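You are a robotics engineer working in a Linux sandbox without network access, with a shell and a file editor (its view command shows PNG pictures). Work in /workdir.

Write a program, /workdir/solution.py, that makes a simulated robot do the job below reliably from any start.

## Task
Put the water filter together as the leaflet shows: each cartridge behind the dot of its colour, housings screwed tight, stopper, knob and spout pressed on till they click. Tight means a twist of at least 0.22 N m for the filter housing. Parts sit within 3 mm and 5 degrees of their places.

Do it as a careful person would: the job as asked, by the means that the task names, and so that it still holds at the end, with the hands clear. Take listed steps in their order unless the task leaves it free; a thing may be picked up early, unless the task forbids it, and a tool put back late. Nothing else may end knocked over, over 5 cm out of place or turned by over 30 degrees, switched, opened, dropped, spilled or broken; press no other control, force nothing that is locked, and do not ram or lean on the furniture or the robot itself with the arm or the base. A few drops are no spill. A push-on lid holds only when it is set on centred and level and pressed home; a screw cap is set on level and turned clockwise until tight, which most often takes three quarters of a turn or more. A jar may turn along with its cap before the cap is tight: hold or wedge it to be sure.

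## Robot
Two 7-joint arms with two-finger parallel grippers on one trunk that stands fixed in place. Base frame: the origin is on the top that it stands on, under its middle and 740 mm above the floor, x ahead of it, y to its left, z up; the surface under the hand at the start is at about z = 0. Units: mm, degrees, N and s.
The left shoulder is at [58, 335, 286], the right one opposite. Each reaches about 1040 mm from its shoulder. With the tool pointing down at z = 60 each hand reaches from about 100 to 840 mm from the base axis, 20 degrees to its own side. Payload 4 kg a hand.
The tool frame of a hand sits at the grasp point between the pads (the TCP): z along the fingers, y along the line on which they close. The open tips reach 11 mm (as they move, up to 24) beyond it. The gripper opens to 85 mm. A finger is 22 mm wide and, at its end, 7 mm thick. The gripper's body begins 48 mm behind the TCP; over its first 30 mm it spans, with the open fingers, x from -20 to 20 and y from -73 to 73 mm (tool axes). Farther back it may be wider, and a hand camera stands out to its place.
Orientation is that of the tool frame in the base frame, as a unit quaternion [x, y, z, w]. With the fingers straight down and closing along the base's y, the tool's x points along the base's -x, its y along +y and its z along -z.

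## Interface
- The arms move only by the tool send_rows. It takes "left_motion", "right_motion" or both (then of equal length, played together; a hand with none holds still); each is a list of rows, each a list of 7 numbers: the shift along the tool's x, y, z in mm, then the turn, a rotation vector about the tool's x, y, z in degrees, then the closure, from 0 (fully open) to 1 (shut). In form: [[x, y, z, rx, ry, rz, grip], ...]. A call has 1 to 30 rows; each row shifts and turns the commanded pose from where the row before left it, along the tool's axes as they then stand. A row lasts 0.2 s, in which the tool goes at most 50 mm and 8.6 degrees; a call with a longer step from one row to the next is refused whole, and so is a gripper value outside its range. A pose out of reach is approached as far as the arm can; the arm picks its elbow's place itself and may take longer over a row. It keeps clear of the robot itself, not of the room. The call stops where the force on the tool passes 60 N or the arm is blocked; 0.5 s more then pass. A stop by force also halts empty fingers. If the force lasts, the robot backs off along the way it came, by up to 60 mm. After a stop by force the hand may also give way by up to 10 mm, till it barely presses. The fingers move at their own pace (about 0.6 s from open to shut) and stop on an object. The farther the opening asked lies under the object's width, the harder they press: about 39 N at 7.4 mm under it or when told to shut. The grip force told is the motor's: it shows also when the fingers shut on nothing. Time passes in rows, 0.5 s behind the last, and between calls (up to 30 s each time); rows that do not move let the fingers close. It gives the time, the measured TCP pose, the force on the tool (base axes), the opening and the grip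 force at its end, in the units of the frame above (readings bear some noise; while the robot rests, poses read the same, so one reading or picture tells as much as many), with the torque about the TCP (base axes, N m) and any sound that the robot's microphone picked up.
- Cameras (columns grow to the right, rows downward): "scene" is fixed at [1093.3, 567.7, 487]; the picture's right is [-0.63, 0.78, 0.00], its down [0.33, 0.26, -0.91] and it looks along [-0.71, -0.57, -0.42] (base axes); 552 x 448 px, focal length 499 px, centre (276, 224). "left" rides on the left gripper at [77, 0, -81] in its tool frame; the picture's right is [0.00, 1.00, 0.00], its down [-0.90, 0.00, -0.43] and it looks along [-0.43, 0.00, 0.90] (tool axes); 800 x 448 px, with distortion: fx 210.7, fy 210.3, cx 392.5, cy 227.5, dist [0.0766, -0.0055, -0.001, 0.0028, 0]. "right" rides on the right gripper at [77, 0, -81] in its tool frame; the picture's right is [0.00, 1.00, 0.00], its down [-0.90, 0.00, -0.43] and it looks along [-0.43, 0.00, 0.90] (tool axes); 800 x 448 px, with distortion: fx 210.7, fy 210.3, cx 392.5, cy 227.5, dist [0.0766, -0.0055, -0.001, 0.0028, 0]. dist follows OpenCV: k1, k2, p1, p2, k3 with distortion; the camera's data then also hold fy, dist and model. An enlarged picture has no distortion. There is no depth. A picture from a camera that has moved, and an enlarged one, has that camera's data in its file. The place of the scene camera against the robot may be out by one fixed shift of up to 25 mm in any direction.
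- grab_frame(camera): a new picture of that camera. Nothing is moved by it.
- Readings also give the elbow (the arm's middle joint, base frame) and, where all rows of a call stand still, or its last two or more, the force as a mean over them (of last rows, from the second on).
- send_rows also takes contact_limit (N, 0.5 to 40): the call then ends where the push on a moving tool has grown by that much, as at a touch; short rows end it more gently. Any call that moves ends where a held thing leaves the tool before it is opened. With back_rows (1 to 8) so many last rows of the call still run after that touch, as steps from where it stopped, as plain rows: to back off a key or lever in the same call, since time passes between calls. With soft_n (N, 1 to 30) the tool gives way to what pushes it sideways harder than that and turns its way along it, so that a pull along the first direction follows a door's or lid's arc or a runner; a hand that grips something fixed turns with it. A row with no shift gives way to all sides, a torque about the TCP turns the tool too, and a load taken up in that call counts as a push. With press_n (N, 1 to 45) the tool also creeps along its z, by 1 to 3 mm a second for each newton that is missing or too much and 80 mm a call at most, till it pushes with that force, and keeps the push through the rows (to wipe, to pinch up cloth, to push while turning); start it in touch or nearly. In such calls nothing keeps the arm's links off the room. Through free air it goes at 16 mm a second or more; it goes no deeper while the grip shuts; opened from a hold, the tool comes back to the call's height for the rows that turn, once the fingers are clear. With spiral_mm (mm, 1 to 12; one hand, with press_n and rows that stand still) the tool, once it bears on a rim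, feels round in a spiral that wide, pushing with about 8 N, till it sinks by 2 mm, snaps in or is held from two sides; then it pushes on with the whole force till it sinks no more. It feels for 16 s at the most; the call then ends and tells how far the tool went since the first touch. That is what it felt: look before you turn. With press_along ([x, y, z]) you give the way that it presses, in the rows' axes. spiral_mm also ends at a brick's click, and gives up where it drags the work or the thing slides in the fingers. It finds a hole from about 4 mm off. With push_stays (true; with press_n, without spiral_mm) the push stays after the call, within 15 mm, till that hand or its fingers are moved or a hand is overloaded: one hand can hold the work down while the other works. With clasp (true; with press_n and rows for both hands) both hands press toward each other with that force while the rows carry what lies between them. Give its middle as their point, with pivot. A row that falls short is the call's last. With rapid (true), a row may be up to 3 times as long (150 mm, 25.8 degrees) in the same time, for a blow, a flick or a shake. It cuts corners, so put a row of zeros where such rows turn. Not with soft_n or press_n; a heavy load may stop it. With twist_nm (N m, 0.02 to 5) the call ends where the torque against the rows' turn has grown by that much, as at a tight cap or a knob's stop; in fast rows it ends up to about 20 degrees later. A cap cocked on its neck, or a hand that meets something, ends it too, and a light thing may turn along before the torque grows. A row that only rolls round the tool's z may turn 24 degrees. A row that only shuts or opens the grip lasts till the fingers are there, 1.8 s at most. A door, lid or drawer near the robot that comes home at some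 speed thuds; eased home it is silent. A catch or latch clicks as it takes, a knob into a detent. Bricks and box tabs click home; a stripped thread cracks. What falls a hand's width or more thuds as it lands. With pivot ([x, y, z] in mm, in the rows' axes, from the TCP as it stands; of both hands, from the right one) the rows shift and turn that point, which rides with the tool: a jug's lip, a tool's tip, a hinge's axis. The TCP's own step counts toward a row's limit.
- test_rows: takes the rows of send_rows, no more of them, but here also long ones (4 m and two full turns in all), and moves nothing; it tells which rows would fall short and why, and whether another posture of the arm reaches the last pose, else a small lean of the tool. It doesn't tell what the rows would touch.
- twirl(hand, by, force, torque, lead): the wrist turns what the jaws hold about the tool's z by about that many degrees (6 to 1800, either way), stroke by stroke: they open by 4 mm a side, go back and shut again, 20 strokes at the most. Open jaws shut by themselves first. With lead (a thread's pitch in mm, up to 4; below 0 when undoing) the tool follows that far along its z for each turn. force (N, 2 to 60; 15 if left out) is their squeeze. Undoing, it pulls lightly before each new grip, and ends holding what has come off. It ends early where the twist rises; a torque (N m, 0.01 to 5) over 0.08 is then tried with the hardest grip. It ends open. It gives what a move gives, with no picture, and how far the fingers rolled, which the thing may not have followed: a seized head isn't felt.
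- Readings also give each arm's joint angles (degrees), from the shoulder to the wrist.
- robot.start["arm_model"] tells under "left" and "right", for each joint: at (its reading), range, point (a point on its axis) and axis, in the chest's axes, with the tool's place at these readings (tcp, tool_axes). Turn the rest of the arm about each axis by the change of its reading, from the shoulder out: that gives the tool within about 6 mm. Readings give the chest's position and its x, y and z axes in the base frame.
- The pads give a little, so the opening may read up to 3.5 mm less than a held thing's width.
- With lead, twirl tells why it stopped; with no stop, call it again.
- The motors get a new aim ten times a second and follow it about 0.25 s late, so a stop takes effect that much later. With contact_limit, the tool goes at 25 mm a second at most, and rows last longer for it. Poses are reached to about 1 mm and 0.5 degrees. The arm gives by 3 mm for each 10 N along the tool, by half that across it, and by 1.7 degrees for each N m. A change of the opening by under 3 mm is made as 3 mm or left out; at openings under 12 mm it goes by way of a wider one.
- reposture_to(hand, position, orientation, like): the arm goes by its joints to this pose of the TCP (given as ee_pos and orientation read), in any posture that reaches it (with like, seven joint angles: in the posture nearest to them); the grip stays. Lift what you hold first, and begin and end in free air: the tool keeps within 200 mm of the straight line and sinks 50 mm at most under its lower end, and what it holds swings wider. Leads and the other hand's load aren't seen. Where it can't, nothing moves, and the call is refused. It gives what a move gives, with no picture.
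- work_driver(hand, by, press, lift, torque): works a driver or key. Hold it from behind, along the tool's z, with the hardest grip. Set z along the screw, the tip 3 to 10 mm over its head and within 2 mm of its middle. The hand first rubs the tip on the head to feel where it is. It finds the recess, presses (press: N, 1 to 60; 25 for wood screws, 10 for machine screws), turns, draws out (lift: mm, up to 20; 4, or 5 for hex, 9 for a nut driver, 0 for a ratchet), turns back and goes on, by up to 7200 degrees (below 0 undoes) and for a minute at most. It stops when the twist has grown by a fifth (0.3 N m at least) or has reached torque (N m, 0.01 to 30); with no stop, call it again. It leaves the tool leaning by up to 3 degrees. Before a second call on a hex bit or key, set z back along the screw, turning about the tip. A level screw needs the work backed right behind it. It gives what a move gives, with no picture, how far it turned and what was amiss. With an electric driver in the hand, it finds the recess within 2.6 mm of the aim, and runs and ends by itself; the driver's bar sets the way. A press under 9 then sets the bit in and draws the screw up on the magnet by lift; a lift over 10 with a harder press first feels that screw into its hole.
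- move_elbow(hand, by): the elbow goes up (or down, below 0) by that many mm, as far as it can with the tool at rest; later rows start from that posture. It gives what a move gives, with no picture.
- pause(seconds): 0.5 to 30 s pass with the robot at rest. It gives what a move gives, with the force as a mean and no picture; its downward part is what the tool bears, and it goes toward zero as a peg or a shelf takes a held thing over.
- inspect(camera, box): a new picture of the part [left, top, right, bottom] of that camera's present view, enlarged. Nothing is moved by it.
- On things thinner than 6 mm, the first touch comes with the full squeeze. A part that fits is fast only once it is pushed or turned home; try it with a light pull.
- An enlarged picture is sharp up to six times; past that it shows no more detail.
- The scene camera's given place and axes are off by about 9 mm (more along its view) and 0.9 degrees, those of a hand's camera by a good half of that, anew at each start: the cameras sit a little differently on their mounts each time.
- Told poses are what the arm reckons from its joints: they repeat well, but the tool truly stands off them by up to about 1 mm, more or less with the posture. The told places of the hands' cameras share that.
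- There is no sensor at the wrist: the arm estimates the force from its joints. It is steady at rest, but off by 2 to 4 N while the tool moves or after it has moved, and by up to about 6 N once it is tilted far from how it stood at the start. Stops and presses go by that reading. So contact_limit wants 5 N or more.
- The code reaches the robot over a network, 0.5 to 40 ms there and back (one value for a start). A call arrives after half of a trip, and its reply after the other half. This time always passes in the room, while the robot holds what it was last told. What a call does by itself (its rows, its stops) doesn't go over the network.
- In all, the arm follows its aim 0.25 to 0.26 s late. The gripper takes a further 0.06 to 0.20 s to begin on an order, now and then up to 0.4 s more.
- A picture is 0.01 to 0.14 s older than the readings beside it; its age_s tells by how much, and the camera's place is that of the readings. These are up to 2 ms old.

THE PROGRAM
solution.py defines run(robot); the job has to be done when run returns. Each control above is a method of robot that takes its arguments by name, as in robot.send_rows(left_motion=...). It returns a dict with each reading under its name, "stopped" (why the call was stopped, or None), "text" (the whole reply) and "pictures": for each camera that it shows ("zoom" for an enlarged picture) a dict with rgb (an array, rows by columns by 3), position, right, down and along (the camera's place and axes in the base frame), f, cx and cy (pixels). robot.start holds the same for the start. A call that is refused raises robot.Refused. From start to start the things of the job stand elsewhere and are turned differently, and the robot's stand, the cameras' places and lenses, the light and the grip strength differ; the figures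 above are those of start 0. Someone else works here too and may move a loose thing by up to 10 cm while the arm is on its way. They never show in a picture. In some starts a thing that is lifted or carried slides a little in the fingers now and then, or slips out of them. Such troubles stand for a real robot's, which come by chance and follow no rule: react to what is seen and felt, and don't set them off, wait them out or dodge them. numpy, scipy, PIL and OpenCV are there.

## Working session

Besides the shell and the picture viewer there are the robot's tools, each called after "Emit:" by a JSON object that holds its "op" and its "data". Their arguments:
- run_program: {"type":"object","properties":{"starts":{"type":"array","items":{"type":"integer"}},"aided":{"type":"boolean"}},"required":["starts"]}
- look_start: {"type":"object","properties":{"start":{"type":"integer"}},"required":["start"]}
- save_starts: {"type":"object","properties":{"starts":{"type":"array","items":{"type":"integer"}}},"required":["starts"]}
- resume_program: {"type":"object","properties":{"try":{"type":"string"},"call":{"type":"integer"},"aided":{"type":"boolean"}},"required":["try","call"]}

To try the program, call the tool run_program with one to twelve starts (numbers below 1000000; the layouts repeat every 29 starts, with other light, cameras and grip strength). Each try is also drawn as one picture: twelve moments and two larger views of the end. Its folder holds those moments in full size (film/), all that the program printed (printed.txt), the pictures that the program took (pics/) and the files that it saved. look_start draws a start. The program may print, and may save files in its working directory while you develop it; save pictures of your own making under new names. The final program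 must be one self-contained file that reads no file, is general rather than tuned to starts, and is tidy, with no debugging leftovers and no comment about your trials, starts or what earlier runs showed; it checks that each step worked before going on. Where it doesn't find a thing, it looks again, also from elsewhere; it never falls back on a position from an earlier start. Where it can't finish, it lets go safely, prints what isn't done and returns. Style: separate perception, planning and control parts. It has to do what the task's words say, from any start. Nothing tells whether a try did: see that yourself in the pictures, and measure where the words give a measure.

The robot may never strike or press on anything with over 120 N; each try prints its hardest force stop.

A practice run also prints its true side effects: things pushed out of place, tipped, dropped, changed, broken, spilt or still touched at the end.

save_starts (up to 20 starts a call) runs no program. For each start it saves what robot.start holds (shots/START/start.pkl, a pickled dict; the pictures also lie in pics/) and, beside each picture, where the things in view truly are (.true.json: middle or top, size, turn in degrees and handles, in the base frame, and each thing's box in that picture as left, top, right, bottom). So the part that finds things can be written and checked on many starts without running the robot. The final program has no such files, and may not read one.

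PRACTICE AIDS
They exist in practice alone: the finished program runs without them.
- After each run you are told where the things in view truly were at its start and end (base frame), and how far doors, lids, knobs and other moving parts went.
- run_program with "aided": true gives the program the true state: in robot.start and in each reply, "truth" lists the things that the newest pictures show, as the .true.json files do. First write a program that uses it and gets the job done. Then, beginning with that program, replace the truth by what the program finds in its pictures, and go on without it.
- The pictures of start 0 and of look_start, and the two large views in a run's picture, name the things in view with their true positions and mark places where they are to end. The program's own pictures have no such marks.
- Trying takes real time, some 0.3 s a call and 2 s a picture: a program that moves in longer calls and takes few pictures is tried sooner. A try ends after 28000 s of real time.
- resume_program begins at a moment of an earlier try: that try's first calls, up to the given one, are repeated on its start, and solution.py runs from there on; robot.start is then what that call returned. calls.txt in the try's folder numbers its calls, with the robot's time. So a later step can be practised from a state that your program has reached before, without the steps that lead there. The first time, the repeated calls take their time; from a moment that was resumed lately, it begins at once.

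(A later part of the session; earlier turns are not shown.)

```bash
cd /workdir; cat src/30_kin.py src/31_world.py src/40_control.py
```

```text
# ======================================================================
# Planning: arm kinematics
# ======================================================================

def spin(axis, radians):
    """Rotation matrices about one axis for an array of angles."""
    k = np.cross(np.eye(3), axis)
    s, c = np.sin(radians)[:, None, None], np.cos(radians)[:, None, None]
    return np.eye(3) + s * k + (1 - c) * (k @ k)


def zyz_angles(R, flip):
    """Z-Y-Z Euler angles of rotation matrices; flip (+1 or -1) is the middle angle's sign."""
    return np.degrees(np.stack([np.arctan2(flip * R[:, 1, 2], flip * R[:, 0, 2]),
                                flip * np.arccos(np.clip(R[:, 2, 2], -1, 1)),
                                np.arctan2(flip * R[:, 2, 1], -flip * R[:, 2, 0])], 1))


class Arm:
    """Forward and inverse kinematics of one arm, for many postures at once."""

    def __init__(self, model, chest):
        self.points = chest.apply(model["point"])
        self.axes = unit(model["axis"]) @ chest.R.T
        self.tool = chest @ Pose(model["tcp"], np.array(model["tool_axes"]).T)
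        self.low, self.high = np.array(model["range"], float).T
        points, axes, tcp, R = self.forward(-np.array([model["at"]], float))
        self.points, self.axes = points[0], axes[0]
        self.tool = Pose(tcp[0], Rotation.from_matrix(R[0]).as_matrix())
        self.shoulder = self.points[1]
        self.upper = self.points[3, 2] - self.points[1, 2]
        self.fore = self.points[5, 2] - self.points[3, 2]
        self.hand = self.tool.p[2] - self.points[5, 2]
        self.signs = np.sign(self.axes.sum(1))

    def forward(self, q):
        """Joint points, joint axes, tool position and tool orientation."""
        R = np.tile(np.eye(3), (len(q), 1, 1))
        t = np.zeros((len(q), 3))
        points, axes = [], []
        for point, axis, angle in zip(self.points, self.axes, np.radians(q).T):
            points.append(R @ point + t)
            axes.append(R @ axis)
            R = R @ spin(axis, angle)
            t = points[-1] - R @ point
        return np.stack(points, 1), np.stack(axes, 1), R @ self.tool.p + t, R @ self.tool.R

    def pose(self, q):
        _, _, tcp, R = self.forward(np.array([q], float))
        return Pose(tcp[0], R[0])

    def settle(self, q, p, R, rounds=3):
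        """Least joint change that brings postures q to the poses; also the remaining error."""
        lever = 300.0
        for _ in range(rounds):
            points, axes, tcp, now = self.forward(q)
            twist = Rotation.from_matrix(R @ now.transpose(0, 2, 1)).as_rotvec()
            error = np.concatenate([p - tcp, lever * twist], 1)
            J = np.concatenate([np.cross(axes, tcp[:, None] - points), lever * axes], 2)
            step = J @ np.linalg.solve(J.transpose(0, 2, 1) @ J + 9 * np.eye(6), error[..., None])
            q = q + np.degrees(step[..., 0]).clip(-15, 15)
        return q, np.linalg.norm(error, axis=1)

    def postures(self, pose, swivels=np.arange(-75, 76, 15)):
        """Postures with the elbow above or beside the arm that reach a pose."""
        span = pose.p - self.hand * pose.z - self.shoulder
        d = np.linalg.norm(span)
        if not abs(self.upper - self.fore) + 1 < d < self.upper + self.fore - 2:
            return np.zeros((0, 7))
        n = span / d
        along = (self.upper ** 2 - self.fore ** 2 + d * d) / (2 * d)
        up = unit(EZ - n * n[2])
        elbow = along * n + np.sqrt(self.upper ** 2 - along ** 2) * (spin(n, np.radians(swivels)) @ up)
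        z = unit(elbow)
        fore = unit(span - elbow)
        bend = np.arccos(np.clip((z * fore).sum(1), -1, 1))
        x = unit(fore - z * np.cos(bend)[:, None])
        upper = np.stack([x, np.cross(z, x), z], 2)
        wrist = (upper @ spin(EY, bend)).transpose(0, 2, 1) @ pose.R @ self.tool.R.T
        q = np.concatenate([np.c_[zyz_angles(upper, a), np.degrees(bend), zyz_angles(wrist, b)]
                            for a in (1, -1) for b in (1, -1)]) * self.signs
        q = q[self.margin(q) > 0]
        if not len(q):
            return q
        q, error = self.settle(q, pose.p, pose.R)
        return q[(error < 1.5) & (self.margin(q) > 0)]

    def margin(self, q):
        """Degrees to the nearest joint limit."""
        return np.minimum(q - self.low, self.high - q).min(-1)

    def follow(self, q, start, end):
        """Postures along a straight tool move, and whether each arm keeps up."""
        distance, angle = start.gap(end)
        steps = int(max(1, np.ceil(distance / 25), np.ceil(angle / 10)))
        path, keeps_up = [], np.ones(len(q), bool)
        for share in np.arange(1, steps + 1) / steps:
            pose = start.toward(end, share)
            q, error = self.settle(q, pose.p, pose.R)
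            keeps_up &= error < 1.5
            path.append(q)
        return np.stack(path, 1), keeps_up


# ======================================================================
# Planning: obstacles, postures and routes
# ======================================================================

def room_solids(base):
    """Table, walls, the robot's mast and the filter's base."""
    solids = [Solid(Pose([0, 0, -500]), (3000, 3000, 500)),
              Solid(base @ Pose([0, BACK_WALL + 500, 0]), (3000, 500, 3000)),
              Solid(base @ Pose([SIDE_WALL - 500, 0, 0]), (500, 3000, 3000)),
              rod([0, 0, 0], [0, 0, 70], 49), Solid(Pose([-22, 0, 80]), (105, 30, 20)),
              rod([0, 0, 90], [-240, 0, 1090], 26),
              Solid(base.raised(DECK / 2), (*BASE_HALF, DECK / 2)),
              Solid(base.raised(3), (BASE_HALF[0] + 24, 12, 3)),
              rod(base.apply([*TAP_STEM, DECK]), base.apply([*TAP_STEM, STEM_TOP]), 3.5)]
    for boss in BOSSES:
        foot = base.apply([*boss, DECK])
        solids += [rod(foot, base.apply([*boss, BOSS_TOP]), BOSS_RADIUS),
                   rod(foot, base.apply([*boss, SPIGOT_TOP]), 5)]
    return solids


class Planner:
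    """Finds clear postures and routes for one arm among solids, the other arm standing still."""

    def __init__(self, arms, joints, hand, solids):
        self.arm, self.now, self.solids = arms[hand], joints[hand], solids
        other = HANDS[1 - HANDS.index(hand)]
        points, _, tcp, R = (v[0] for v in arms[other].forward(joints[other][None]))
        self.robot = [rod(arm.shoulder * [1, 1, 0], arm.shoulder + 55 * EZ, 56) for arm in arms.values()]
        self.stranger = [self.robot[HANDS.index(other)], rod(points[1], points[3], 66), rod(points[3], points[5], 62),
                         Solid(Pose(points[3]), (62, 62, 62)), Solid(Pose(points[5]), (55, 55, 55)),
                         Solid(Pose(tcp, R) @ Pose([28, 0, -140]), (80, 76, 166))]

    def hand_clearance(self, poses, spheres):
        """Room around the hand, and what it holds, at each tool pose."""
        centres = np.stack([pose.apply(spheres[:, :3]) for pose in poses])
        return np.minimum(clearance(self.solids, centres, spheres[:, 3]),
                          clearance(self.robot + self.stranger, centres, spheres[:, 3]) - 12)

    def link_clearance(self, q):
        """Room around the arm's links, less what their rough shapes may be off by."""
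        points, _, tcp, R = self.arm.forward(q)
        shoulder, elbow, wrist = points[:, 1], points[:, 3], points[:, 5]
        flange = tcp - 200 * R[..., 2]
        centres = np.stack([shoulder + s * (elbow - shoulder) for s in (0.3, 0.45, 0.6, 0.75, 0.88, 1)]
                           + [elbow + s * (wrist - elbow) for s in (0.2, 0.4, 0.6, 0.8, 1)]
                           + [wrist + s * (flange - wrist) for s in (0.5, 1)], 1)
        radii = np.array([52, 50, 50, 52, 58, 64, 56, 50, 46, 48, 56, 50, 46], float)
        least = clearance(self.solids + self.stranger, centres, radii)
        return np.minimum(least, clearance(self.robot, centres[:, 8:], radii[8:])) - 10

    def clearance(self, q, spheres):
        _, _, tcp, R = self.arm.forward(q)
        centres = tcp[:, None] + spheres[:, :3] @ R.transpose(0, 2, 1)
        return np.minimum.reduce([self.link_clearance(q), clearance(self.solids, centres, spheres[:, 3]),
                                  clearance(self.robot + self.stranger, centres, spheres[:, 3]) - 12])

    def effort(self, q, since):
        """About the seconds it takes to go from one posture to others."""
        change = np.abs(q - since)
        return change[..., :6].max(-1) / 20 + change[..., 6] / 100

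    def posture(self, poses, since=None, margin=6.0):
        """Best (cost, posture) at the first pose from which straight moves lead through the rest."""
        q = self.arm.postures(poses[0])
        if not len(q):
            return None
        since = self.now if since is None else since
        near, error = self.arm.settle(since[None], poses[0].p, poses[0].R, rounds=12)
        q = np.vstack([q, near[error < 1]])
        path, fine = q[:, None], np.ones(len(q), bool)
        for start, end in zip(poses, poses[1:]):
            more, keeps_up = self.arm.follow(path[:, -1], start, end)
            path, fine = np.concatenate([path, more], 1), fine & keeps_up
        limits = self.arm.margin(path).min(1)
        fine &= limits > margin
        if not fine.any():
            return None
        path, limits = path[fine], limits[fine]
        room = self.link_clearance(path.reshape(-1, 7)).reshape(path.shape[:2]).min(1)
        elbow = self.arm.forward(path[:, 0])[0][:, 3, 2]
        cost = (self.effort(path[:, 0], since) + np.maximum(25 - limits, 0) / 3 + np.maximum(35 - room, 0) / 4
                + (710 - elbow) / 60 + np.maximum(15 - np.abs(path[..., 5]).min(1), 0) / 3)
        cost[room < 4] = np.inf
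        best = cost.argmin()
        return (cost[best], path[best, 0]) if np.isfinite(cost[best]) else None

    def sweep(self, a, b):
        """Postures along a move by the joints, close enough to test for collisions."""
        change = np.abs(b - a)
        steps = int(max(change[:4].max() / 1.2, change[4:6].max() / 2.5, change[6] / 8)) + 2
        return np.linspace(a, b, steps)

    def route(self, goal, spheres):
        """Postures that lead to the goal by clear joint moves, or None."""
        ends = np.array([self.now, goal])
        need = min(22.0, self.clearance(ends, spheres).min() - 2)
        nodes = [self.now, goal, np.r_[self.now[:6], goal[6]], np.r_[goal[:6], self.now[6]]]
        for q in ends:
            pose = self.arm.pose(q)
            for lift in (EZ * 50, EZ * 120, EZ * 220, -pose.z * 70):
                path, keeps_up = self.arm.follow(q[None], pose, pose.shifted(lift))
                if keeps_up[0]:
                    nodes += [path[0, -1], np.r_[path[0, -1, :6], ends[:, 6].sum() - q[6]]]
        scatter, blocked, passed = np.random.default_rng(0), set(), set()
        nodes = np.array(nodes)
        for spread in (0, 15, 30, 50, 70):
            extra = self.now + scatter.random((spread * 2, 1)) * (goal - self.now)
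            extra = extra + scatter.normal(0, spread, extra.shape) - [0, spread / 2, 0, 0, 0, 0, 0]
            fresh = np.vstack([nodes[2:], extra]) if not spread else extra
            fresh = fresh[(self.arm.margin(fresh) > 4) & (self.clearance(fresh, spheres) >= need)]
            nodes = np.vstack([nodes[:2] if not spread else nodes, fresh])
            path = self.search(nodes, spheres, need, blocked, passed)
            if path is not None:
                return path
        return None

    def search(self, nodes, spheres, need, blocked, passed):
        """Shortest way from node 0 to node 1; a move is tested only once it lies on such a way."""
        change = np.abs(nodes[:, None] - nodes)
        cost = np.where(change[..., :6].max(-1) < 1e-6, change[..., 6] / 100, change.max(-1) / 20) + 0.8
        for edge in blocked:
            cost[edge] = cost[edge[::-1]] = np.inf
        for _ in range(120):
            _, before = dijkstra(cost, indices=0, return_predecessors=True)
            if before[1] < 0:
                return None
            way = [1]
            while way[0] != 0:
                way.insert(0, before[way[0]])
            for edge in zip(way, way[1:]):
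                if edge not in passed:
                    if self.clearance(self.sweep(*nodes[list(edge)]), spheres).min() < need:
                        blocked.add(edge)
                        cost[edge] = cost[edge[::-1]] = np.inf
                        break
                    passed.add(edge)
            else:
                return nodes[way[1:]]
        return None


# ======================================================================
# Control: the robot's arms, grippers and cameras
# ======================================================================

class Trouble(Exception):
    """A step did not go as planned."""


class Rig:
    """Thin layer over the robot's calls that keeps its latest readings."""

    def __init__(self, robot):
        self.robot, self.state = robot, robot.start
        chest = Pose(self.state["chest position"], np.array(self.state["chest axes"]).T)
        self.arms = {hand: Arm(self.state["arm_model"][hand], chest) for hand in HANDS}
        self.closure = {hand: 0.0 if self.width(hand) > 80 else 1.0 for hand in HANDS}
        self.aim = {hand: self.pose(hand) for hand in HANDS}
        self.offsets = {hand: Pose(np.zeros(3)) for hand in HANDS}
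        self.lenses = {hand: self.view_of(hand, self.state["pictures"][hand]) for hand in HANDS}

    def call(self, name, **arguments):
        self.state = getattr(self.robot, name)(**arguments)
        return self.state

    def expect(self, hand, aim):
        """Notes the commanded pose; where the robot ended the move by itself, that is the measured one."""
        distance, angle = aim.gap(self.pose(hand)) if aim else (np.inf, np.inf)
        self.aim[hand] = aim if not self.state["stopped"] and distance < 20 and angle < 6 else self.pose(hand)

    def pose(self, hand):
        return Pose(self.state[hand + "_ee_pos"], Rotation.from_quat(self.state[hand + "_orientation"]).as_matrix())

    def joints(self):
        return {hand: np.array(self.state[hand + "_joint angles"], float) for hand in HANDS}

    def width(self, hand):
        return self.state[hand + "_gripper_width"]

    def force(self, hand):
        return np.array(self.state[hand + "_contact_force"], float)

    def rows(self, hand, steps, **options):
        """Plays steps of six numbers in the tool frame, keeping the grip."""
        for first in range(0, len(steps), 30):
            batch, aim = np.array(steps[first:first + 30], float), self.aim[hand]
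            for step in batch:
                aim = aim @ Pose(step[:3], from_rotvec(step[3:]))
            self.call("send_rows", **{hand + "_motion": [[*step, self.closure[hand]] for step in batch.tolist()]},
                      **options)
            self.expect(hand, None if {"press_n", "soft_n"} & set(options) else aim)
            if self.state["stopped"]:
                break
        return self.state

    def line(self, hand, target, stride=40.0, **options):
        """Straight move of the tool, at most `stride` mm a row."""
        start = self.aim[hand]
        distance, angle = start.gap(target)
        count = int(max(1, np.ceil(distance / stride), np.ceil(angle / 8)))
        poses = [start.toward(target, i / count) for i in range(count + 1)]
        steps = [a.inv() @ b for a, b in zip(poses, poses[1:])]
        return self.rows(hand, [[*step.p, *rotvec(step.R)] for step in steps], **options)

    def roll(self, hand, degrees, **options):
        count = int(np.ceil(abs(degrees) / 20))
        return self.rows(hand, [[0, 0, 0, 0, 0, degrees / count]] * count, **options) if count else self.state

    def rest(self, hand, count=2, **options):
        return self.rows(hand, [np.zeros(6)] * count, **options)

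    def set_opening(self, hand, opening):
        self.closure[hand] = float(np.clip(1 - opening / FULL_OPENING, 0, 1))
        return self.rest(hand, 1)

    def swing(self, hand, goal):
        """Move by the joints to a posture, in pieces that the robot plays without detours."""
        arm, now = self.arms[hand], self.joints()[hand]
        if np.abs(goal - now)[:6].max() < 4 and abs(goal[6] - now[6]) > 15:
            return self.roll(hand, (goal[6] - now[6]) * arm.signs[6])
        path = arm.forward(np.linspace(now, goal, 11))[2]
        bows = np.linalg.norm(path - np.linspace(path[0], path[-1], 11), axis=1).max()
        if bows < 120 and path[:, 2].min() > path[[0, -1], 2].min() - 30:
            pose = arm.pose(goal)
            try:
                self.call("reposture_to", hand=hand, position=pose.p.tolist(),
                          orientation=Rotation.from_matrix(pose.R).as_quat().tolist(), like=goal.tolist())
                self.expect(hand, pose)
                return self.state
            except self.robot.Refused as refusal:
                if np.abs(goal - now).max() < 12:
                    raise Trouble(f"the {hand} arm refused a move: {refusal}") from refusal
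        if self.swing(hand, (now + goal) / 2)["stopped"]:
            return self.state
        return self.swing(hand, goal)

    def view_of(self, hand, picture):
        return View(picture, hand, self.pose(hand), self.width(hand), self.offsets[hand])

    def wide_view(self, hand):
        return self.view_of(hand, self.robot.grab_frame(camera=hand)["pictures"][hand])

    def close_view(self, hand, points):
        """Enlarged picture that holds the points, or None if they are out of sight."""
        lens = self.lenses[hand]
        pixels = lens.project(points, self.pose(hand) @ lens.tool.inv() @ lens.told @ self.offsets[hand])
        low, high = np.maximum(pixels.min(0) - 4, 0), np.minimum(pixels.max(0) + 4, lens.size)
        if (high - low).min() < 12:
            return None
        box = [int(v) for v in (*low, *high)]
        return self.view_of(hand, self.robot.inspect(camera=hand, box=box)["pictures"]["zoom"])
```

```bash
cd /workdir; cat dev/log.py dev/ex_common.py dev/ex.sh dev/pr.sh dev/lib.py dev/t10.py dev/t11.py
```

```text
# ---- development logging ----
import time as _time, pickle as _pickle
np.set_printoptions(precision=2,suppress=True,linewidth=170)
_call=Rig.call
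VERBOSE=[True]
def _logged(self,name,**a):
    self.ncalls=getattr(self,'ncalls',0)
    r=_call(self,name,**a)
    h=a.get('hand') or ('left' if 'left_motion' in a else 'right')
    extra={k[:60]:v for k,v in r.items() if k not in('pictures','text','truth','time','stopped') and not k.startswith(('left_','right_','chest','stopped in','hardest','stops so')) and 'joints allow' not in k}
    opts={k:(np.round(v,2).tolist() if isinstance(v,(list,float)) else v) for k,v in a.items() if k not in('hand','left_motion','right_motion','position','orientation','like')}
    if VERBOSE[0] or extra or r['stopped'] or opts:
        print(f"  {r['time']:.0f} {name[:4]} {h[0]} {r[h+'_ee_pos']} F{r[h+'_contact_force']} Mz{r[h+'_moment'][2]} w{r[h+'_gripper_width']}/{r[h+'_gripper_force']}",opts or '',(r['stopped'] or '')[:230].replace('the force on the tool changed by as much as was asked','TOUCH'),extra or '')
    if 'truth' in r: self.truth=r['truth']
    return r
Rig.call=_logged
def keep(name,view,**more):
    if view is None: print('no view',name);return
    png=cv2.imencode('.png',view.rgb[...,::-1].astype(np.uint8))[1]
    _pickle.dump(dict(png=png,hand=view.hand,tool=(view.tool.p,view.tool.R),opening=view.opening,told=(view.told.p,view.told.R),pose=(view.pose.p,view.pose.R),focal=view.focal,centre=view.centre,dist=view.dist,**more),open(name+'.pkl','wb'))

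PARK=np.array([0,-25,0,95,0,100,0.])
class Ex:
    def __init__(s,robot):
        s.rig=Rig(robot);s.robot=robot;s.extra=[]
        s.base=find_base(list(s.rig.lenses.values()))
        s.extra=[Solid(s.base@Pose([50,250,135]),(320,170,135)),Solid(Pose([0,0,70]),(2000,2000,70))]
    def planner(s,h): return Planner(s.rig.arms,s.rig.joints(),h,room_solids(s.base)+s.extra)
    def travel(s,h,q,sp=None):
        t=_time.time();r=s.planner(h).route(q,hand_spheres(min(s.rig.width(h),85)) if sp is None else sp)
        if _time.time()-t>1: print('route',h,None if r is None else len(r),round(_time.time()-t,2))
        if r is None: raise Trouble('no route')
        for v in r:
            if s.rig.swing(h,v)['stopped']: raise Trouble('stopped')
    def park(s,h):
        q=PARK.copy();q[6]=s.rig.joints()[h][6];s.travel(h,q)
    def best(s,h,cands,sp=None,need=3):
        P=s.planner(h);out=[]
        for c in cands:
            if sp is not None and P.hand_clearance(c,sp).min()<need: continue
            r=P.posture(c)
            if r: out.append((r[0],r[1],c))
        if not out: raise Trouble('no posture')
        return min(out,key=lambda o:o[0])[1:]
    def calibrate(s,hands):
        sights=[];s.wide=[];s.cal=[]
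        corners=np.array([[x,y,DECK] for x in(-190,190) for y in(-90,90)])
        for h in hands:
            s.park(HANDS[1-HANDS.index(h)]);used=[]
            for leg in ([(0,300),(-110,280),(-40,175),(110,175)],[(0,300),(40,175)]):
                c=[[Pose(s.base.apply([x,-60,z]),tool_down(y)) for x,z in leg] for y in range(0,360,15) if all(abs((y-u+180)%360-180)>=135 for u in used)]
                q,c=s.best(h,c,hand_spheres(85),10);used.append(heading(c[0].R[:,0])-180);s.travel(h,q)
                for P in c:
                    s.rig.line(h,P)
                    v=s.rig.close_view(h,s.base.apply(corners));m=sight_marks(v,s.base,P.p[2]>200);sights+=m;print('marks',len(m),end=' ')
                    s.base,s.rig.offsets=adjust(sights,s.base)
                    if P.p[2]>290: s.wide.append(s.rig.wide_view(h))
                    keep(f'cal{len(s.cal)}',v);s.cal.append(1)
            for x in (-290,290):
                try:
                    q,c=s.best(h,[[Pose(s.base.apply([x,-50,270]),tool_down(y,p))] for y in range(0,360,30) for p in (0,-20)],hand_spheres(85),20);s.travel(h,q);s.rig.rest(h);s.wide.append(s.rig.wide_view(h))
                except Trouble as t: print('survey',h,x,t)
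        s.base,s.rig.offsets=adjust(sights,s.base)
        print('base',s.base.p,heading(s.base.R[:,0]),{h:(o.p,rotvec(o.R)) for h,o in s.rig.offsets.items()})
        for i,v in enumerate(s.wide): v.pose=v.told@s.rig.offsets[v.hand];keep(f'wide{i}',v)
        s.truthworld()
    def things(s):
        return s.robot.grab_frame(camera='scene').get('truth',[])+s.robot.grab_frame(camera='left').get('truth',[])
    def truthworld(s,skip=None):
        s.T={}
        for t in s.robot.start['truth']+s.things() if not hasattr(s,'T0') else s.things():
            if not any(np.linalg.norm(np.array(t['centre'])-u['centre'])<8 for u in s.T.get(t['name'],[])): s.T.setdefault(t['name'],[]).append(t)
        s.T0=1;s.extra=[]
        for n,l in s.T.items():
            for t in l:
                P=Pose(t['centre'],turn(EZ,t['yaw']));h=np.array(t['size'])/2
                if skip is not None and np.linalg.norm(P.p-skip)<5: continue
                if n=='filter leaflet': s.extra+=leaflet_solids(P@Pose([0,-96.5,-133]))
                elif n=='ribbed board': s.extra.append(Solid(P.raised(-4.5),(115,40,4)))
                elif t['tilt']>45: s.extra.append(Solid(P,(65,65 if 'spout' in n else 32,30)))
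                else: s.extra.append(Solid(P,h,n not in('small block','ribbed board','filter spout')))
    def look(s,h,name,P,r,dist,pitch,yaws=range(0,360,15)):
        P=np.array(P,float)
        q,c=s.best(h,[[Pose(P,tool_down(y,pitch)).backed(dist)] for y in yaws],hand_spheres(85),15);s.travel(h,q)
        keep(name,s.rig.close_view(h,P+r*np.r_[np.eye(3),-np.eye(3)]))

    def tell(s,name):
        print('TRUTH',name,[(np.round(s.base.local(t['centre']),0).tolist(),t['tilt'],t['yaw']) for t in s.things()[::-1] if t['name']==name][:3])
    def arm_for(s,picks,places):
        for h in (getattr(s,'h','left'),*HANDS):
            P=s.planner(h);P.stranger=P.stranger[:1]
            if any(P.posture(c) for c in picks[::2]) and any(P.posture(c) for c in places[::2]):
                if h!=getattr(s,'h','left'):
                    s.park(HANDS[1-HANDS.index(h)])
                s.h=h;return h
        raise Trouble('no arm')
    def pick(s,t,foot,tipz,wid,target,hover,lift=60,close=0,pre=12,yaws=range(0,360,15),pyaws=range(0,360,15),off=0):
        """tipz: fingertip height above part foot"""
        s.truthworld(np.array(t['centre']));V=VERBOSE[0];VERBOSE[0]=False
        hz=tipz+fingertip(wid)
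        G=lambda P,y:Pose(np.array(P)+[0,0,hz],tool_down(y))@Pose([0,off,0])
        picks=[[G(foot,y).raised(lift),G(foot,y)] for y in yaws]
        places=[[G(target,y).raised(hover),G(target,y)] for y in pyaws]
        h=s.arm_for(picks,places)
        q,c=s.best(h,picks,hand_spheres(min(wid+pre,85)),1);s.rig.set_opening(h,wid+pre);s.travel(h,q)
        s.rig.line(h,c[1].raised(8));VERBOSE[0]=V;s.rig.line(h,c[1],4);s.rig.set_opening(h,close);s.rig.rest(h)
        s.rig.line(h,c[1].raised(15),5);VERBOSE[0]=False;s.rig.line(h,c[0],25)
        q,c=s.best(h,places,hand_spheres(wid+6),0.5)
        s.travel(h,q,np.vstack([hand_spheres(wid),[[0,0,hz-30,30]]]));s.rig.line(h,c[0]);VERBOSE[0]=V
        s.rig.rest(h)
        return h,c[1]
    def snap(s,h,name,P,r): keep(name,s.rig.close_view(h,np.array(P)+r*np.r_[np.eye(3),-np.eye(3)]))
cd /workdir; cat src/[0-4]*.py dev/log.py dev/ex_common.py dev/ex_tail.py > solution.py; python3 -c "import ast;ast.parse(open('solution.py').read())"
cd /workdir; for d in $(ls -d runs/* | tail -${1:-1}); do echo "## $d"; cut -c1-${2:-260} $d/printed.txt; done
import glob,pickle,sys,numpy as np,cv2
_src=''.join(open(f).read() for f in sorted(glob.glob('/workdir/src/[0-9]*.py')))
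import types,linecache
_m=types.ModuleType('sol');sys.modules['sol']=_m
open('/workdir/dev/_sol.py','w').write(_src)
exec(compile(_src,'/workdir/dev/_sol.py','exec'),_m.__dict__)
globals().update({k:v for k,v in _m.__dict__.items() if not k.startswith('__')})
from mont import mont
np.set_printoptions(precision=2,suppress=True,linewidth=170)
def loadv(f,off=None):
    d=pickle.load(open(f if f.endswith('.pkl') else f+'.pkl','rb'));R=d['told'][1]
    if 'png' in d: d['rgb']=cv2.imdecode(d['png'],1)[...,::-1]
    told=Pose(*d['told'])
    if 'mask' in d: v=View(d['rgb'].astype(np.float32),Pose(*d['pose']),d['focal'],d['centre'],d['dist'],cv2.imdecode(d['mask'],0).astype(np.float32),d['hand'],told)
    else:
        pic=dict(rgb=d['rgb'],position=d['told'][0],right=R[:,0],down=R[:,1],along=R[:,2],f=d['focal'][0],fy=d['focal'][1],cx=d['centre'][0],cy=d['centre'][1],dist=d['dist'] if d['dist'].any() else None)
        v=hand_view(pic,d['hand'],Pose(*d['tool']),d['opening'],told.inv()@Pose(*d['pose']) if off is None else off,1.0)
    v.d={k:x for k,x in d.items() if k not in('rgb','png','mask')}
    return v
def draw(v,kind,pose,im=None,col=(0,255,0),hiders=()):
    im=bgr(v.rgb) if im is None else im
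    p,t=outline(kind,pose,v.pose.p,200);P=pose.apply(p);P=P[unhidden(P,v.pose.p,hiders)]
    for q in v.project(P): cv2.circle(im,(int(round(q[0]*8)),int(round(q[1]*8))),6,col,-1,cv2.LINE_AA,3)
    return im
KN={'tap knob':KNOB,'drain stopper':STOPPER,'sealing ring':RING,'filter housing':HOUSING,'filter spout':SPOUT,'small block':BLOCK,'ribbed board':BOARD,'filter leaflet':LEAFLET,**{c+' cartridge':k for c,k in CARTRIDGES.items()}}
def truth_centre(kind,pose):
    if kind is LEAFLET: return pose.apply([0,96.5,133])
    h=kind.hull;return pose.apply((h.min(0)+h.max(0))/2)
def bgr(a,g=.8): return (255*(np.clip(a,0,255)/255.)**g)[...,::-1].astype(np.uint8).copy()
def sideplan(v,pose,xr,zr,res,step=10):
    """plane through the axis of pose facing the camera, with grid"""
    z=pose.z;x=unit(np.cross(z,v.pose.p-pose.p));return gridplan(v,Pose(pose.p,np.c_[x,z,np.cross(x,z)]),xr,zr,res,step)
def gridplan(v,F,xr,zr,res,step=10):
    c=F@Pose([np.mean(xr),np.mean(zr),0]);im=bgr(v.plan(c,((xr[1]-xr[0])/2,(zr[1]-zr[0])/2),res,v.rgb))[::-1].copy()
    for a in range(int(np.ceil(xr[0]/step))*step,xr[1],step):
        for b in range(int(np.ceil(zr[0]/step))*step,zr[1],step):
            cv2.circle(im,(int(round((a-xr[0])/res)),int(round((zr[1]-b)/res))),1,(0,0,255) if a==0 or b==0 else (0,255,0),-1)
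    return im
import sys;sys.path.insert(0,'dev')
from lib import *
import time,os
for d in [f'runs/012_start{s}' for s in sys.argv[1:]]:
    W=pickle.load(open(d+'/world.pkl','rb'));B=Pose(*W['base']);print(d)
    vs=[loadv(f) for f in sorted(glob.glob(d+'/wide*.pkl'))];solids=room_solids(B);found=[]
    for K,cnt in((LEAFLET,1),(BLOCK,1),(BOARD,1),(HOUSING,3),*[(k,1) for k in CARTRIDGES.values()],(RING,3),(STOPPER,1),(SPOUT,1),(KNOB,1)):
        t0=time.time();area=TABLE_AREA;rests=standing(K)
        if K is LEAFLET: area=[[-100,40],[200,260]]
        if K is HOUSING: rests+=fallen(K)
        if K is RING: rests=standing(K,17)
        if K is STOPPER: rests=standing(K,11)
        if K is SPOUT:
            c=B.local(found[1].middle)[:2];area=[c-119,c+119];rests=standing(K,11)+fallen(K)
        r=detect(K,vs,B,area,rests,solids,cnt)
        T=[t for n,l in W['T'].items() for t in l if KN[n] is K]
        err=lambda th:min([np.linalg.norm(truth_centre(K,th.pose)-t['centre']) for t in T] or [-1])
        print('  %-16s'%K.name,' '.join('%.2f(%.0f)'%(th.quality,err(th))+(' |' if i==cnt-1 else '') for i,th in enumerate(r)),'%.1fs'%(time.time()-t0))
        found+=r[:cnt];solids=solids+[s for th in r[:cnt] for s in th.solids]
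    ims=[]
    for v in vs[:4]:
        im=None
        for th in found: im=draw(v,th.kind,th.pose,im)
        ims.append(im)
    mont(ims,'dev/o/m.png',2,.85)
import sys;sys.path.insert(0,'dev')
from lib import *
import time,os
ims=[]
for d in [f'runs/012_start{s}' for s in sys.argv[1:]]:
    W=pickle.load(open(d+'/world.pkl','rb'));B=Pose(*W['base']);print(d)
    vs=[loadv(f) for f in sorted(glob.glob(d+'/wide*.pkl'))];solids=room_solids(B);t=W['T']['small block'][0]
    bl=Thing(BLOCK,flat_pose(*t['centre'][:2],t['yaw']));solids+=bl.solids
    K=SPOUT;c=B.local(bl.middle)[:2];area=[c-119,c+119];rests=standing(K,11)+fallen(K);t0=time.time()
    r=detect(K,vs,B,area,rests,solids,2)
    T=W['T']['filter spout'][0];err=lambda P:np.linalg.norm(truth_centre(K,P)-T['centre'])
    print(' '.join('%.2f(%.0f)'%(th.quality,err(th.pose)) for th in r),time.time()-t0)
    cv=[loadv(d+'/filter_spout_0_%d'%i) for i in(0,1)]
    for th in r[:3]:
        for V in (cv[:1],cv):
            P,q=fit(K,V,th.pose,*freedom(K,th.pose,3),solids,fine=.25)
            print('    close %.2f'%q,truth_centre(K,P)-T['centre'],'tilt %.1f'%angle_between(P.z,EZ),'xz %.2f'%P.R[2,0])
        if th is r[0]: ims+=[draw(v,K,P) for v in cv]
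mont(ims,'dev/o/m.png',2,.7)
```

View /workdir/start0/pics/000_scene.png

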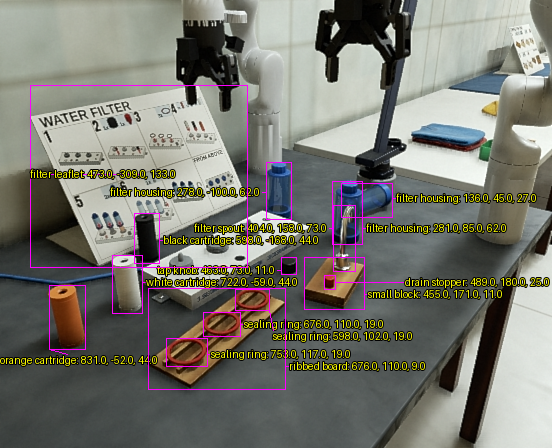

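```bash
cd /workdir; cat dev/layouts.py; head -c 2800 dev/layouts.txt; echo; cat dev/plot2.py; ls runs runs/012_start41; ls dev/o
```

```text
import json,glob,pickle,numpy as np,cv2
from PIL import Image
def things(s):
    out={}
    for c in ['scene','left','right']:
        for t in json.load(open(f'shots/{s}/pics/000_{c}.true.json'))['things']:
            out[(t['name'],tuple(t['centre']))]=t
    return list(out.values())
if __name__=='__main__':
  for s in range(29):
    st=pickle.load(open(f'shots/{s}/start.pkl','rb'))
    print('==',s,'scene',st['pictures']['scene']['position'],st['pictures']['scene']['f'],'L',st['left_ee_pos'],'R',st['right_ee_pos'],'chest',st['chest position'])
    for t in sorted(things(s),key=lambda t:t['name']):
        print('   ',t['name'],t['centre'],t['size'],t['yaw'],t['tilt'],t['foot_top_z'], {k:v for k,v in t.items() if k not in('name','centre','size','yaw','tilt','foot_top_z','box')} or '')
== 0 scene [1093.3  567.7  487. ] 498.8 L [426.0, 172.2, 358.1] R [434.6, -150.9, 279.8] chest [0.0, 0.1, 285.8]
    black cartridge [598.0, -168.0, 44.0] [36.0, 34.0, 88.0] 3.0 0 [0.0, 88.0] 
    drain stopper [489.0, 180.0, 25.0] [18.0, 18.0, 29.0] -165.0 0 [11.0, 40.0] 
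    filter housing [281.0, 85.0, 62.0] [57.0, 57.0, 124.0] -175.0 0 [0.0, 124.0] 
    filter housing [278.0, -100.0, 62.0] [57.0, 57.0, 124.0] 168.0 0 [0.0, 124.0] 
    filter housing [136.0, 45.0, 27.0] [57.0, 57.0, 124.0] -14.0 91 [-2.0, 57.0] 
    filter leaflet [473.0, -309.0, 133.0] [420.0, 193.0, 265.0] -180.0 0 [0.0, 265.0] 
    filter spout [404.0, 158.0, 73.0] [66.0, 32.0, 124.0] -165.0 0 [11.0, 135.0] 
    orange cartridge [831.0, -52.0, 44.0] [36.0, 34.0, 88.0] 169.0 0 [0.0, 88.0] 
    ribbed board [676.0, 110.0, 9.0] [230.0, 80.0, 17.0] -175.0 0 [0.0, 17.0] 
    sealing ring [753.0, 117.0, 19.0] [56.0, 56.0, 4.0] -175.0 0 [17.0, 21.0] 
    sealing ring [676.0, 110.0, 19.0] [56.0, 56.0, 4.0] -175.0 0 [17.0, 21.0] 
    sealing ring [598.0, 102.0, 19.0] [56.0, 56.0, 4.0] -175.0 0 [17.0, 21.0] 
    small block [455.0, 171.0, 11.0] [120.0, 70.0, 22.0] -165.0 0 [0.0, 22.0] 
    tap knob [463.0, 73.0, 11.0] [29.0, 29.0, 21.0] -66.0 0 [0.0, 21.0] 
    white cartridge [722.0, -59.0, 44.0] [36.0, 34.0, 88.0] -173.0 0 [0.0, 88.0] 
== 1 scene [-630.9  183.3  480.6] 615.4 L [420.9, 184.5, 361.8] R [414.3, -198.8, 356.1] chest [-0.0, 0.0, 285.9]
    black cartridge [735.0, -112.0, 44.0] [36.0, 34.0, 88.0] 8.0 0 [0.0, 88.0] 
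    drain stopper [341.0, 106.0, 25.0] [18.0, 18.0, 29.0] 173.0 0 [11.0, 40.0] 
    filter housing [278.0, 10.0, 62.0] [57.0, 57.0, 124.0] 164.0 0 [0.0, 124.0] 
    filter housing [274.0, -84.0, 62.0] [57.0, 57.0, 124.0] 175.0 0 [0.0, 124.0] 
    filter housing [155.0, -1.0, 62.0] [57.0, 57.0, 124.0] -148.0 0 [0.0, 124.0] 
    filter leaflet [451.0, -265.0, 133.0] [420.0, 193.0, 265.0] -170.0 0 [0.0, 265.0] 
    filter spout [254.0, 118.0, 73.0] [66.0, 32.0, 124.0] 173.0 0 [11.0, 135.0] 
    orange cartridge [934.0, 83.0, 44.0] [36.0, 34.0, 88.0] -131.0 0 [0.0, 88.0] 
    sealing ring [762.0, 109.0, 19.0] [56.0, 56.0, 4.0] -175.0 0 [17.0, 21.0] 
    sealing ring [684.0, 102.0, 19.0] [56.0, 56.0, 4.0] -175.0 0 [17.0, 21.0] 
    sealing ring [606.0, 96.0, 19.0] [56.0, 56.0, 4.0] -175.0 0 [17.0, 21.0] 
    small block [306.0, 111.0, 11.0] [120.0, 70.0, 22.0] 173.0 0 [0.0, 22.0] 
    tap knob [499.0, 91.0, 11.0] [29.0, 29.0, 21.0] 54.0 0 [0.0, 21.0] 
    white cartridge [714.0, -39.0, 44.0] [36.0, 34.0, 88.0] -172.0 0 [0.0, 88.0] 
== 2 scene [-350.8  272.5  465.3] 578.8 L [411.3, 205.5, 265.9] R [438.9, -140.1, 325.6] chest [-0.2, -0.1, 285.8]
    black cartridge [740.0, -94.0, 44.0] [36.0, 34.0, 88.0] -162.0 0 [0.0, 88.0] 
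    drain stopper [420.0, 217.0, 25.0] [18.0
import sys;sys.path.insert(0,'dev')
from lib import *
from layouts import things
pl=pickle.load(open('dev/plates.pkl','rb'))
S=0.8
im=np.full((int(800*S),int(1300*S),3),110,np.uint8)
P=lambda p:(int((p[0]+650)*S),int((380-p[1])*S))
col={'black cartridge':(0,0,0),'white cartridge':(255,255,255),'orange cartridge':(0,128,255),'filter housing':(255,80,0),'filter leaflet':(200,200,200),'filter spout':(0,255,255),'drain stopper':(255,0,255),'tap knob':(0,90,0),'ribbed board':(40,90,140),'small block':(40,90,140),'sealing ring':(0,0,200)}
for x in range(-600,601,100): cv2.line(im,P((x,-420)),P((x,380)),(125,125,125),1)
for y in range(-400,381,100): cv2.line(im,P((-650,y)),P((650,y)),(125,125,125),1)
cv2.rectangle(im,P((-165,-65)),P((165,65)),(230,230,230),2)
for s in range(29):
    B=flat_pose(*pl[s][1:])
    cv2.circle(im,P(B.local([0,0,0])),int(47*S),(60,60,60),1)
    for y in(335,-335): cv2.circle(im,P(B.local([58,y,0])),int(56*S),(200,200,200),1)
    for t in things(s): cv2.circle(im,P(B.local(t['centre'])),4,col[t['name']],-1 if t['tilt']<45 else 1)
cv2.imwrite('dev/o/m.png',im)
runs:
002_start1
004_start6
005_start6
006_start6
007_start10
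007_start6
008_start17
009_start17
010_start17
011_start17
012_start31
012_start32
012_start34
012_start37
012_start40
012_start41
012_start42
012_start43
012_start45
012_start48
012_start51
012_start56

runs/012_start41:
black_cartridge_0_0.pkl
black_cartridge_0_1.pkl
cal0.pkl
cal1.pkl
cal10.pkl
cal11.pkl
cal2.pkl
cal3.pkl
cal4.pkl
cal5.pkl
cal6.pkl
cal7.pkl
cal8.pkl
cal9.pkl
calls.txt
drain_stopper_0_0.pkl
drain_stopper_0_1.pkl
film
film.png
filter_housing_0_0.pkl
filter_housing_0_1.pkl
filter_housing_1_0.pkl
filter_housing_1_1.pkl
filter_housing_2_0.pkl
filter_housing_2_1.pkl
filter_spout_0_0.pkl
filter_spout_0_1.pkl
orange_cartridge_0_0.pkl
orange_cartridge_0_1.pkl
pics
printed.txt
sealing_ring_0_0.pkl
sealing_ring_0_1.pkl
solution.py
tap_knob_0_0.pkl
tap_knob_0_1.pkl
white_cartridge_0_0.pkl
white_cartridge_0_1.pkl
wide0.pkl
wide1.pkl
wide2.pkl
wide3.pkl
wide4.pkl
wide5.pkl
world.pkl
a.png
l1.png
l2.png
m.png
```

```bash
cd /workdir; python3 dev/plot2.py; python3 -c "
from PIL import Image
for f in ['l1','l2','m']: print(f, Image.open(f'dev/o/{f}.png').size)"; tail -5 runs/012_start41/calls.txt; cat dev/mont.py
```

```text
l1 (1944, 1728)
l2 (1944, 1728)
m (1040, 640)
109 145.5 s send_rows
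110 145.6 s inspect
111 146.5 s send_rows
112 146.5 s inspect
113 147.4 s send_rows
import sys,cv2,numpy as np
def mont(files,out,cols,scale=1.0,labels=None):
    ims=[cv2.imread(f) if isinstance(f,str) else f for f in files]
    ims=[cv2.resize(i,None,fx=scale,fy=scale,interpolation=cv2.INTER_AREA if scale<1 else cv2.INTER_CUBIC) for i in ims]
    h=max(i.shape[0] for i in ims);w=max(i.shape[1] for i in ims)
    rows=(len(ims)+cols-1)//cols
    M=np.zeros((rows*h,cols*w,3),np.uint8)
    for k,i in enumerate(ims):
        r,c=divmod(k,cols);M[r*h:r*h+i.shape[0],c*w:c*w+i.shape[1]]=i
        l=labels[k] if labels else (files[k][-28:] if isinstance(files[k],str) else str(k))
        cv2.putText(M,str(l),(c*w+4,r*h+16),0,0.5,(0,255,255),1,cv2.LINE_AA)
    cv2.imwrite(out,M)
if __name__=='__main__':
    mont(sys.argv[4:],sys.argv[1],int(sys.argv[2]),float(sys.argv[3]))
```

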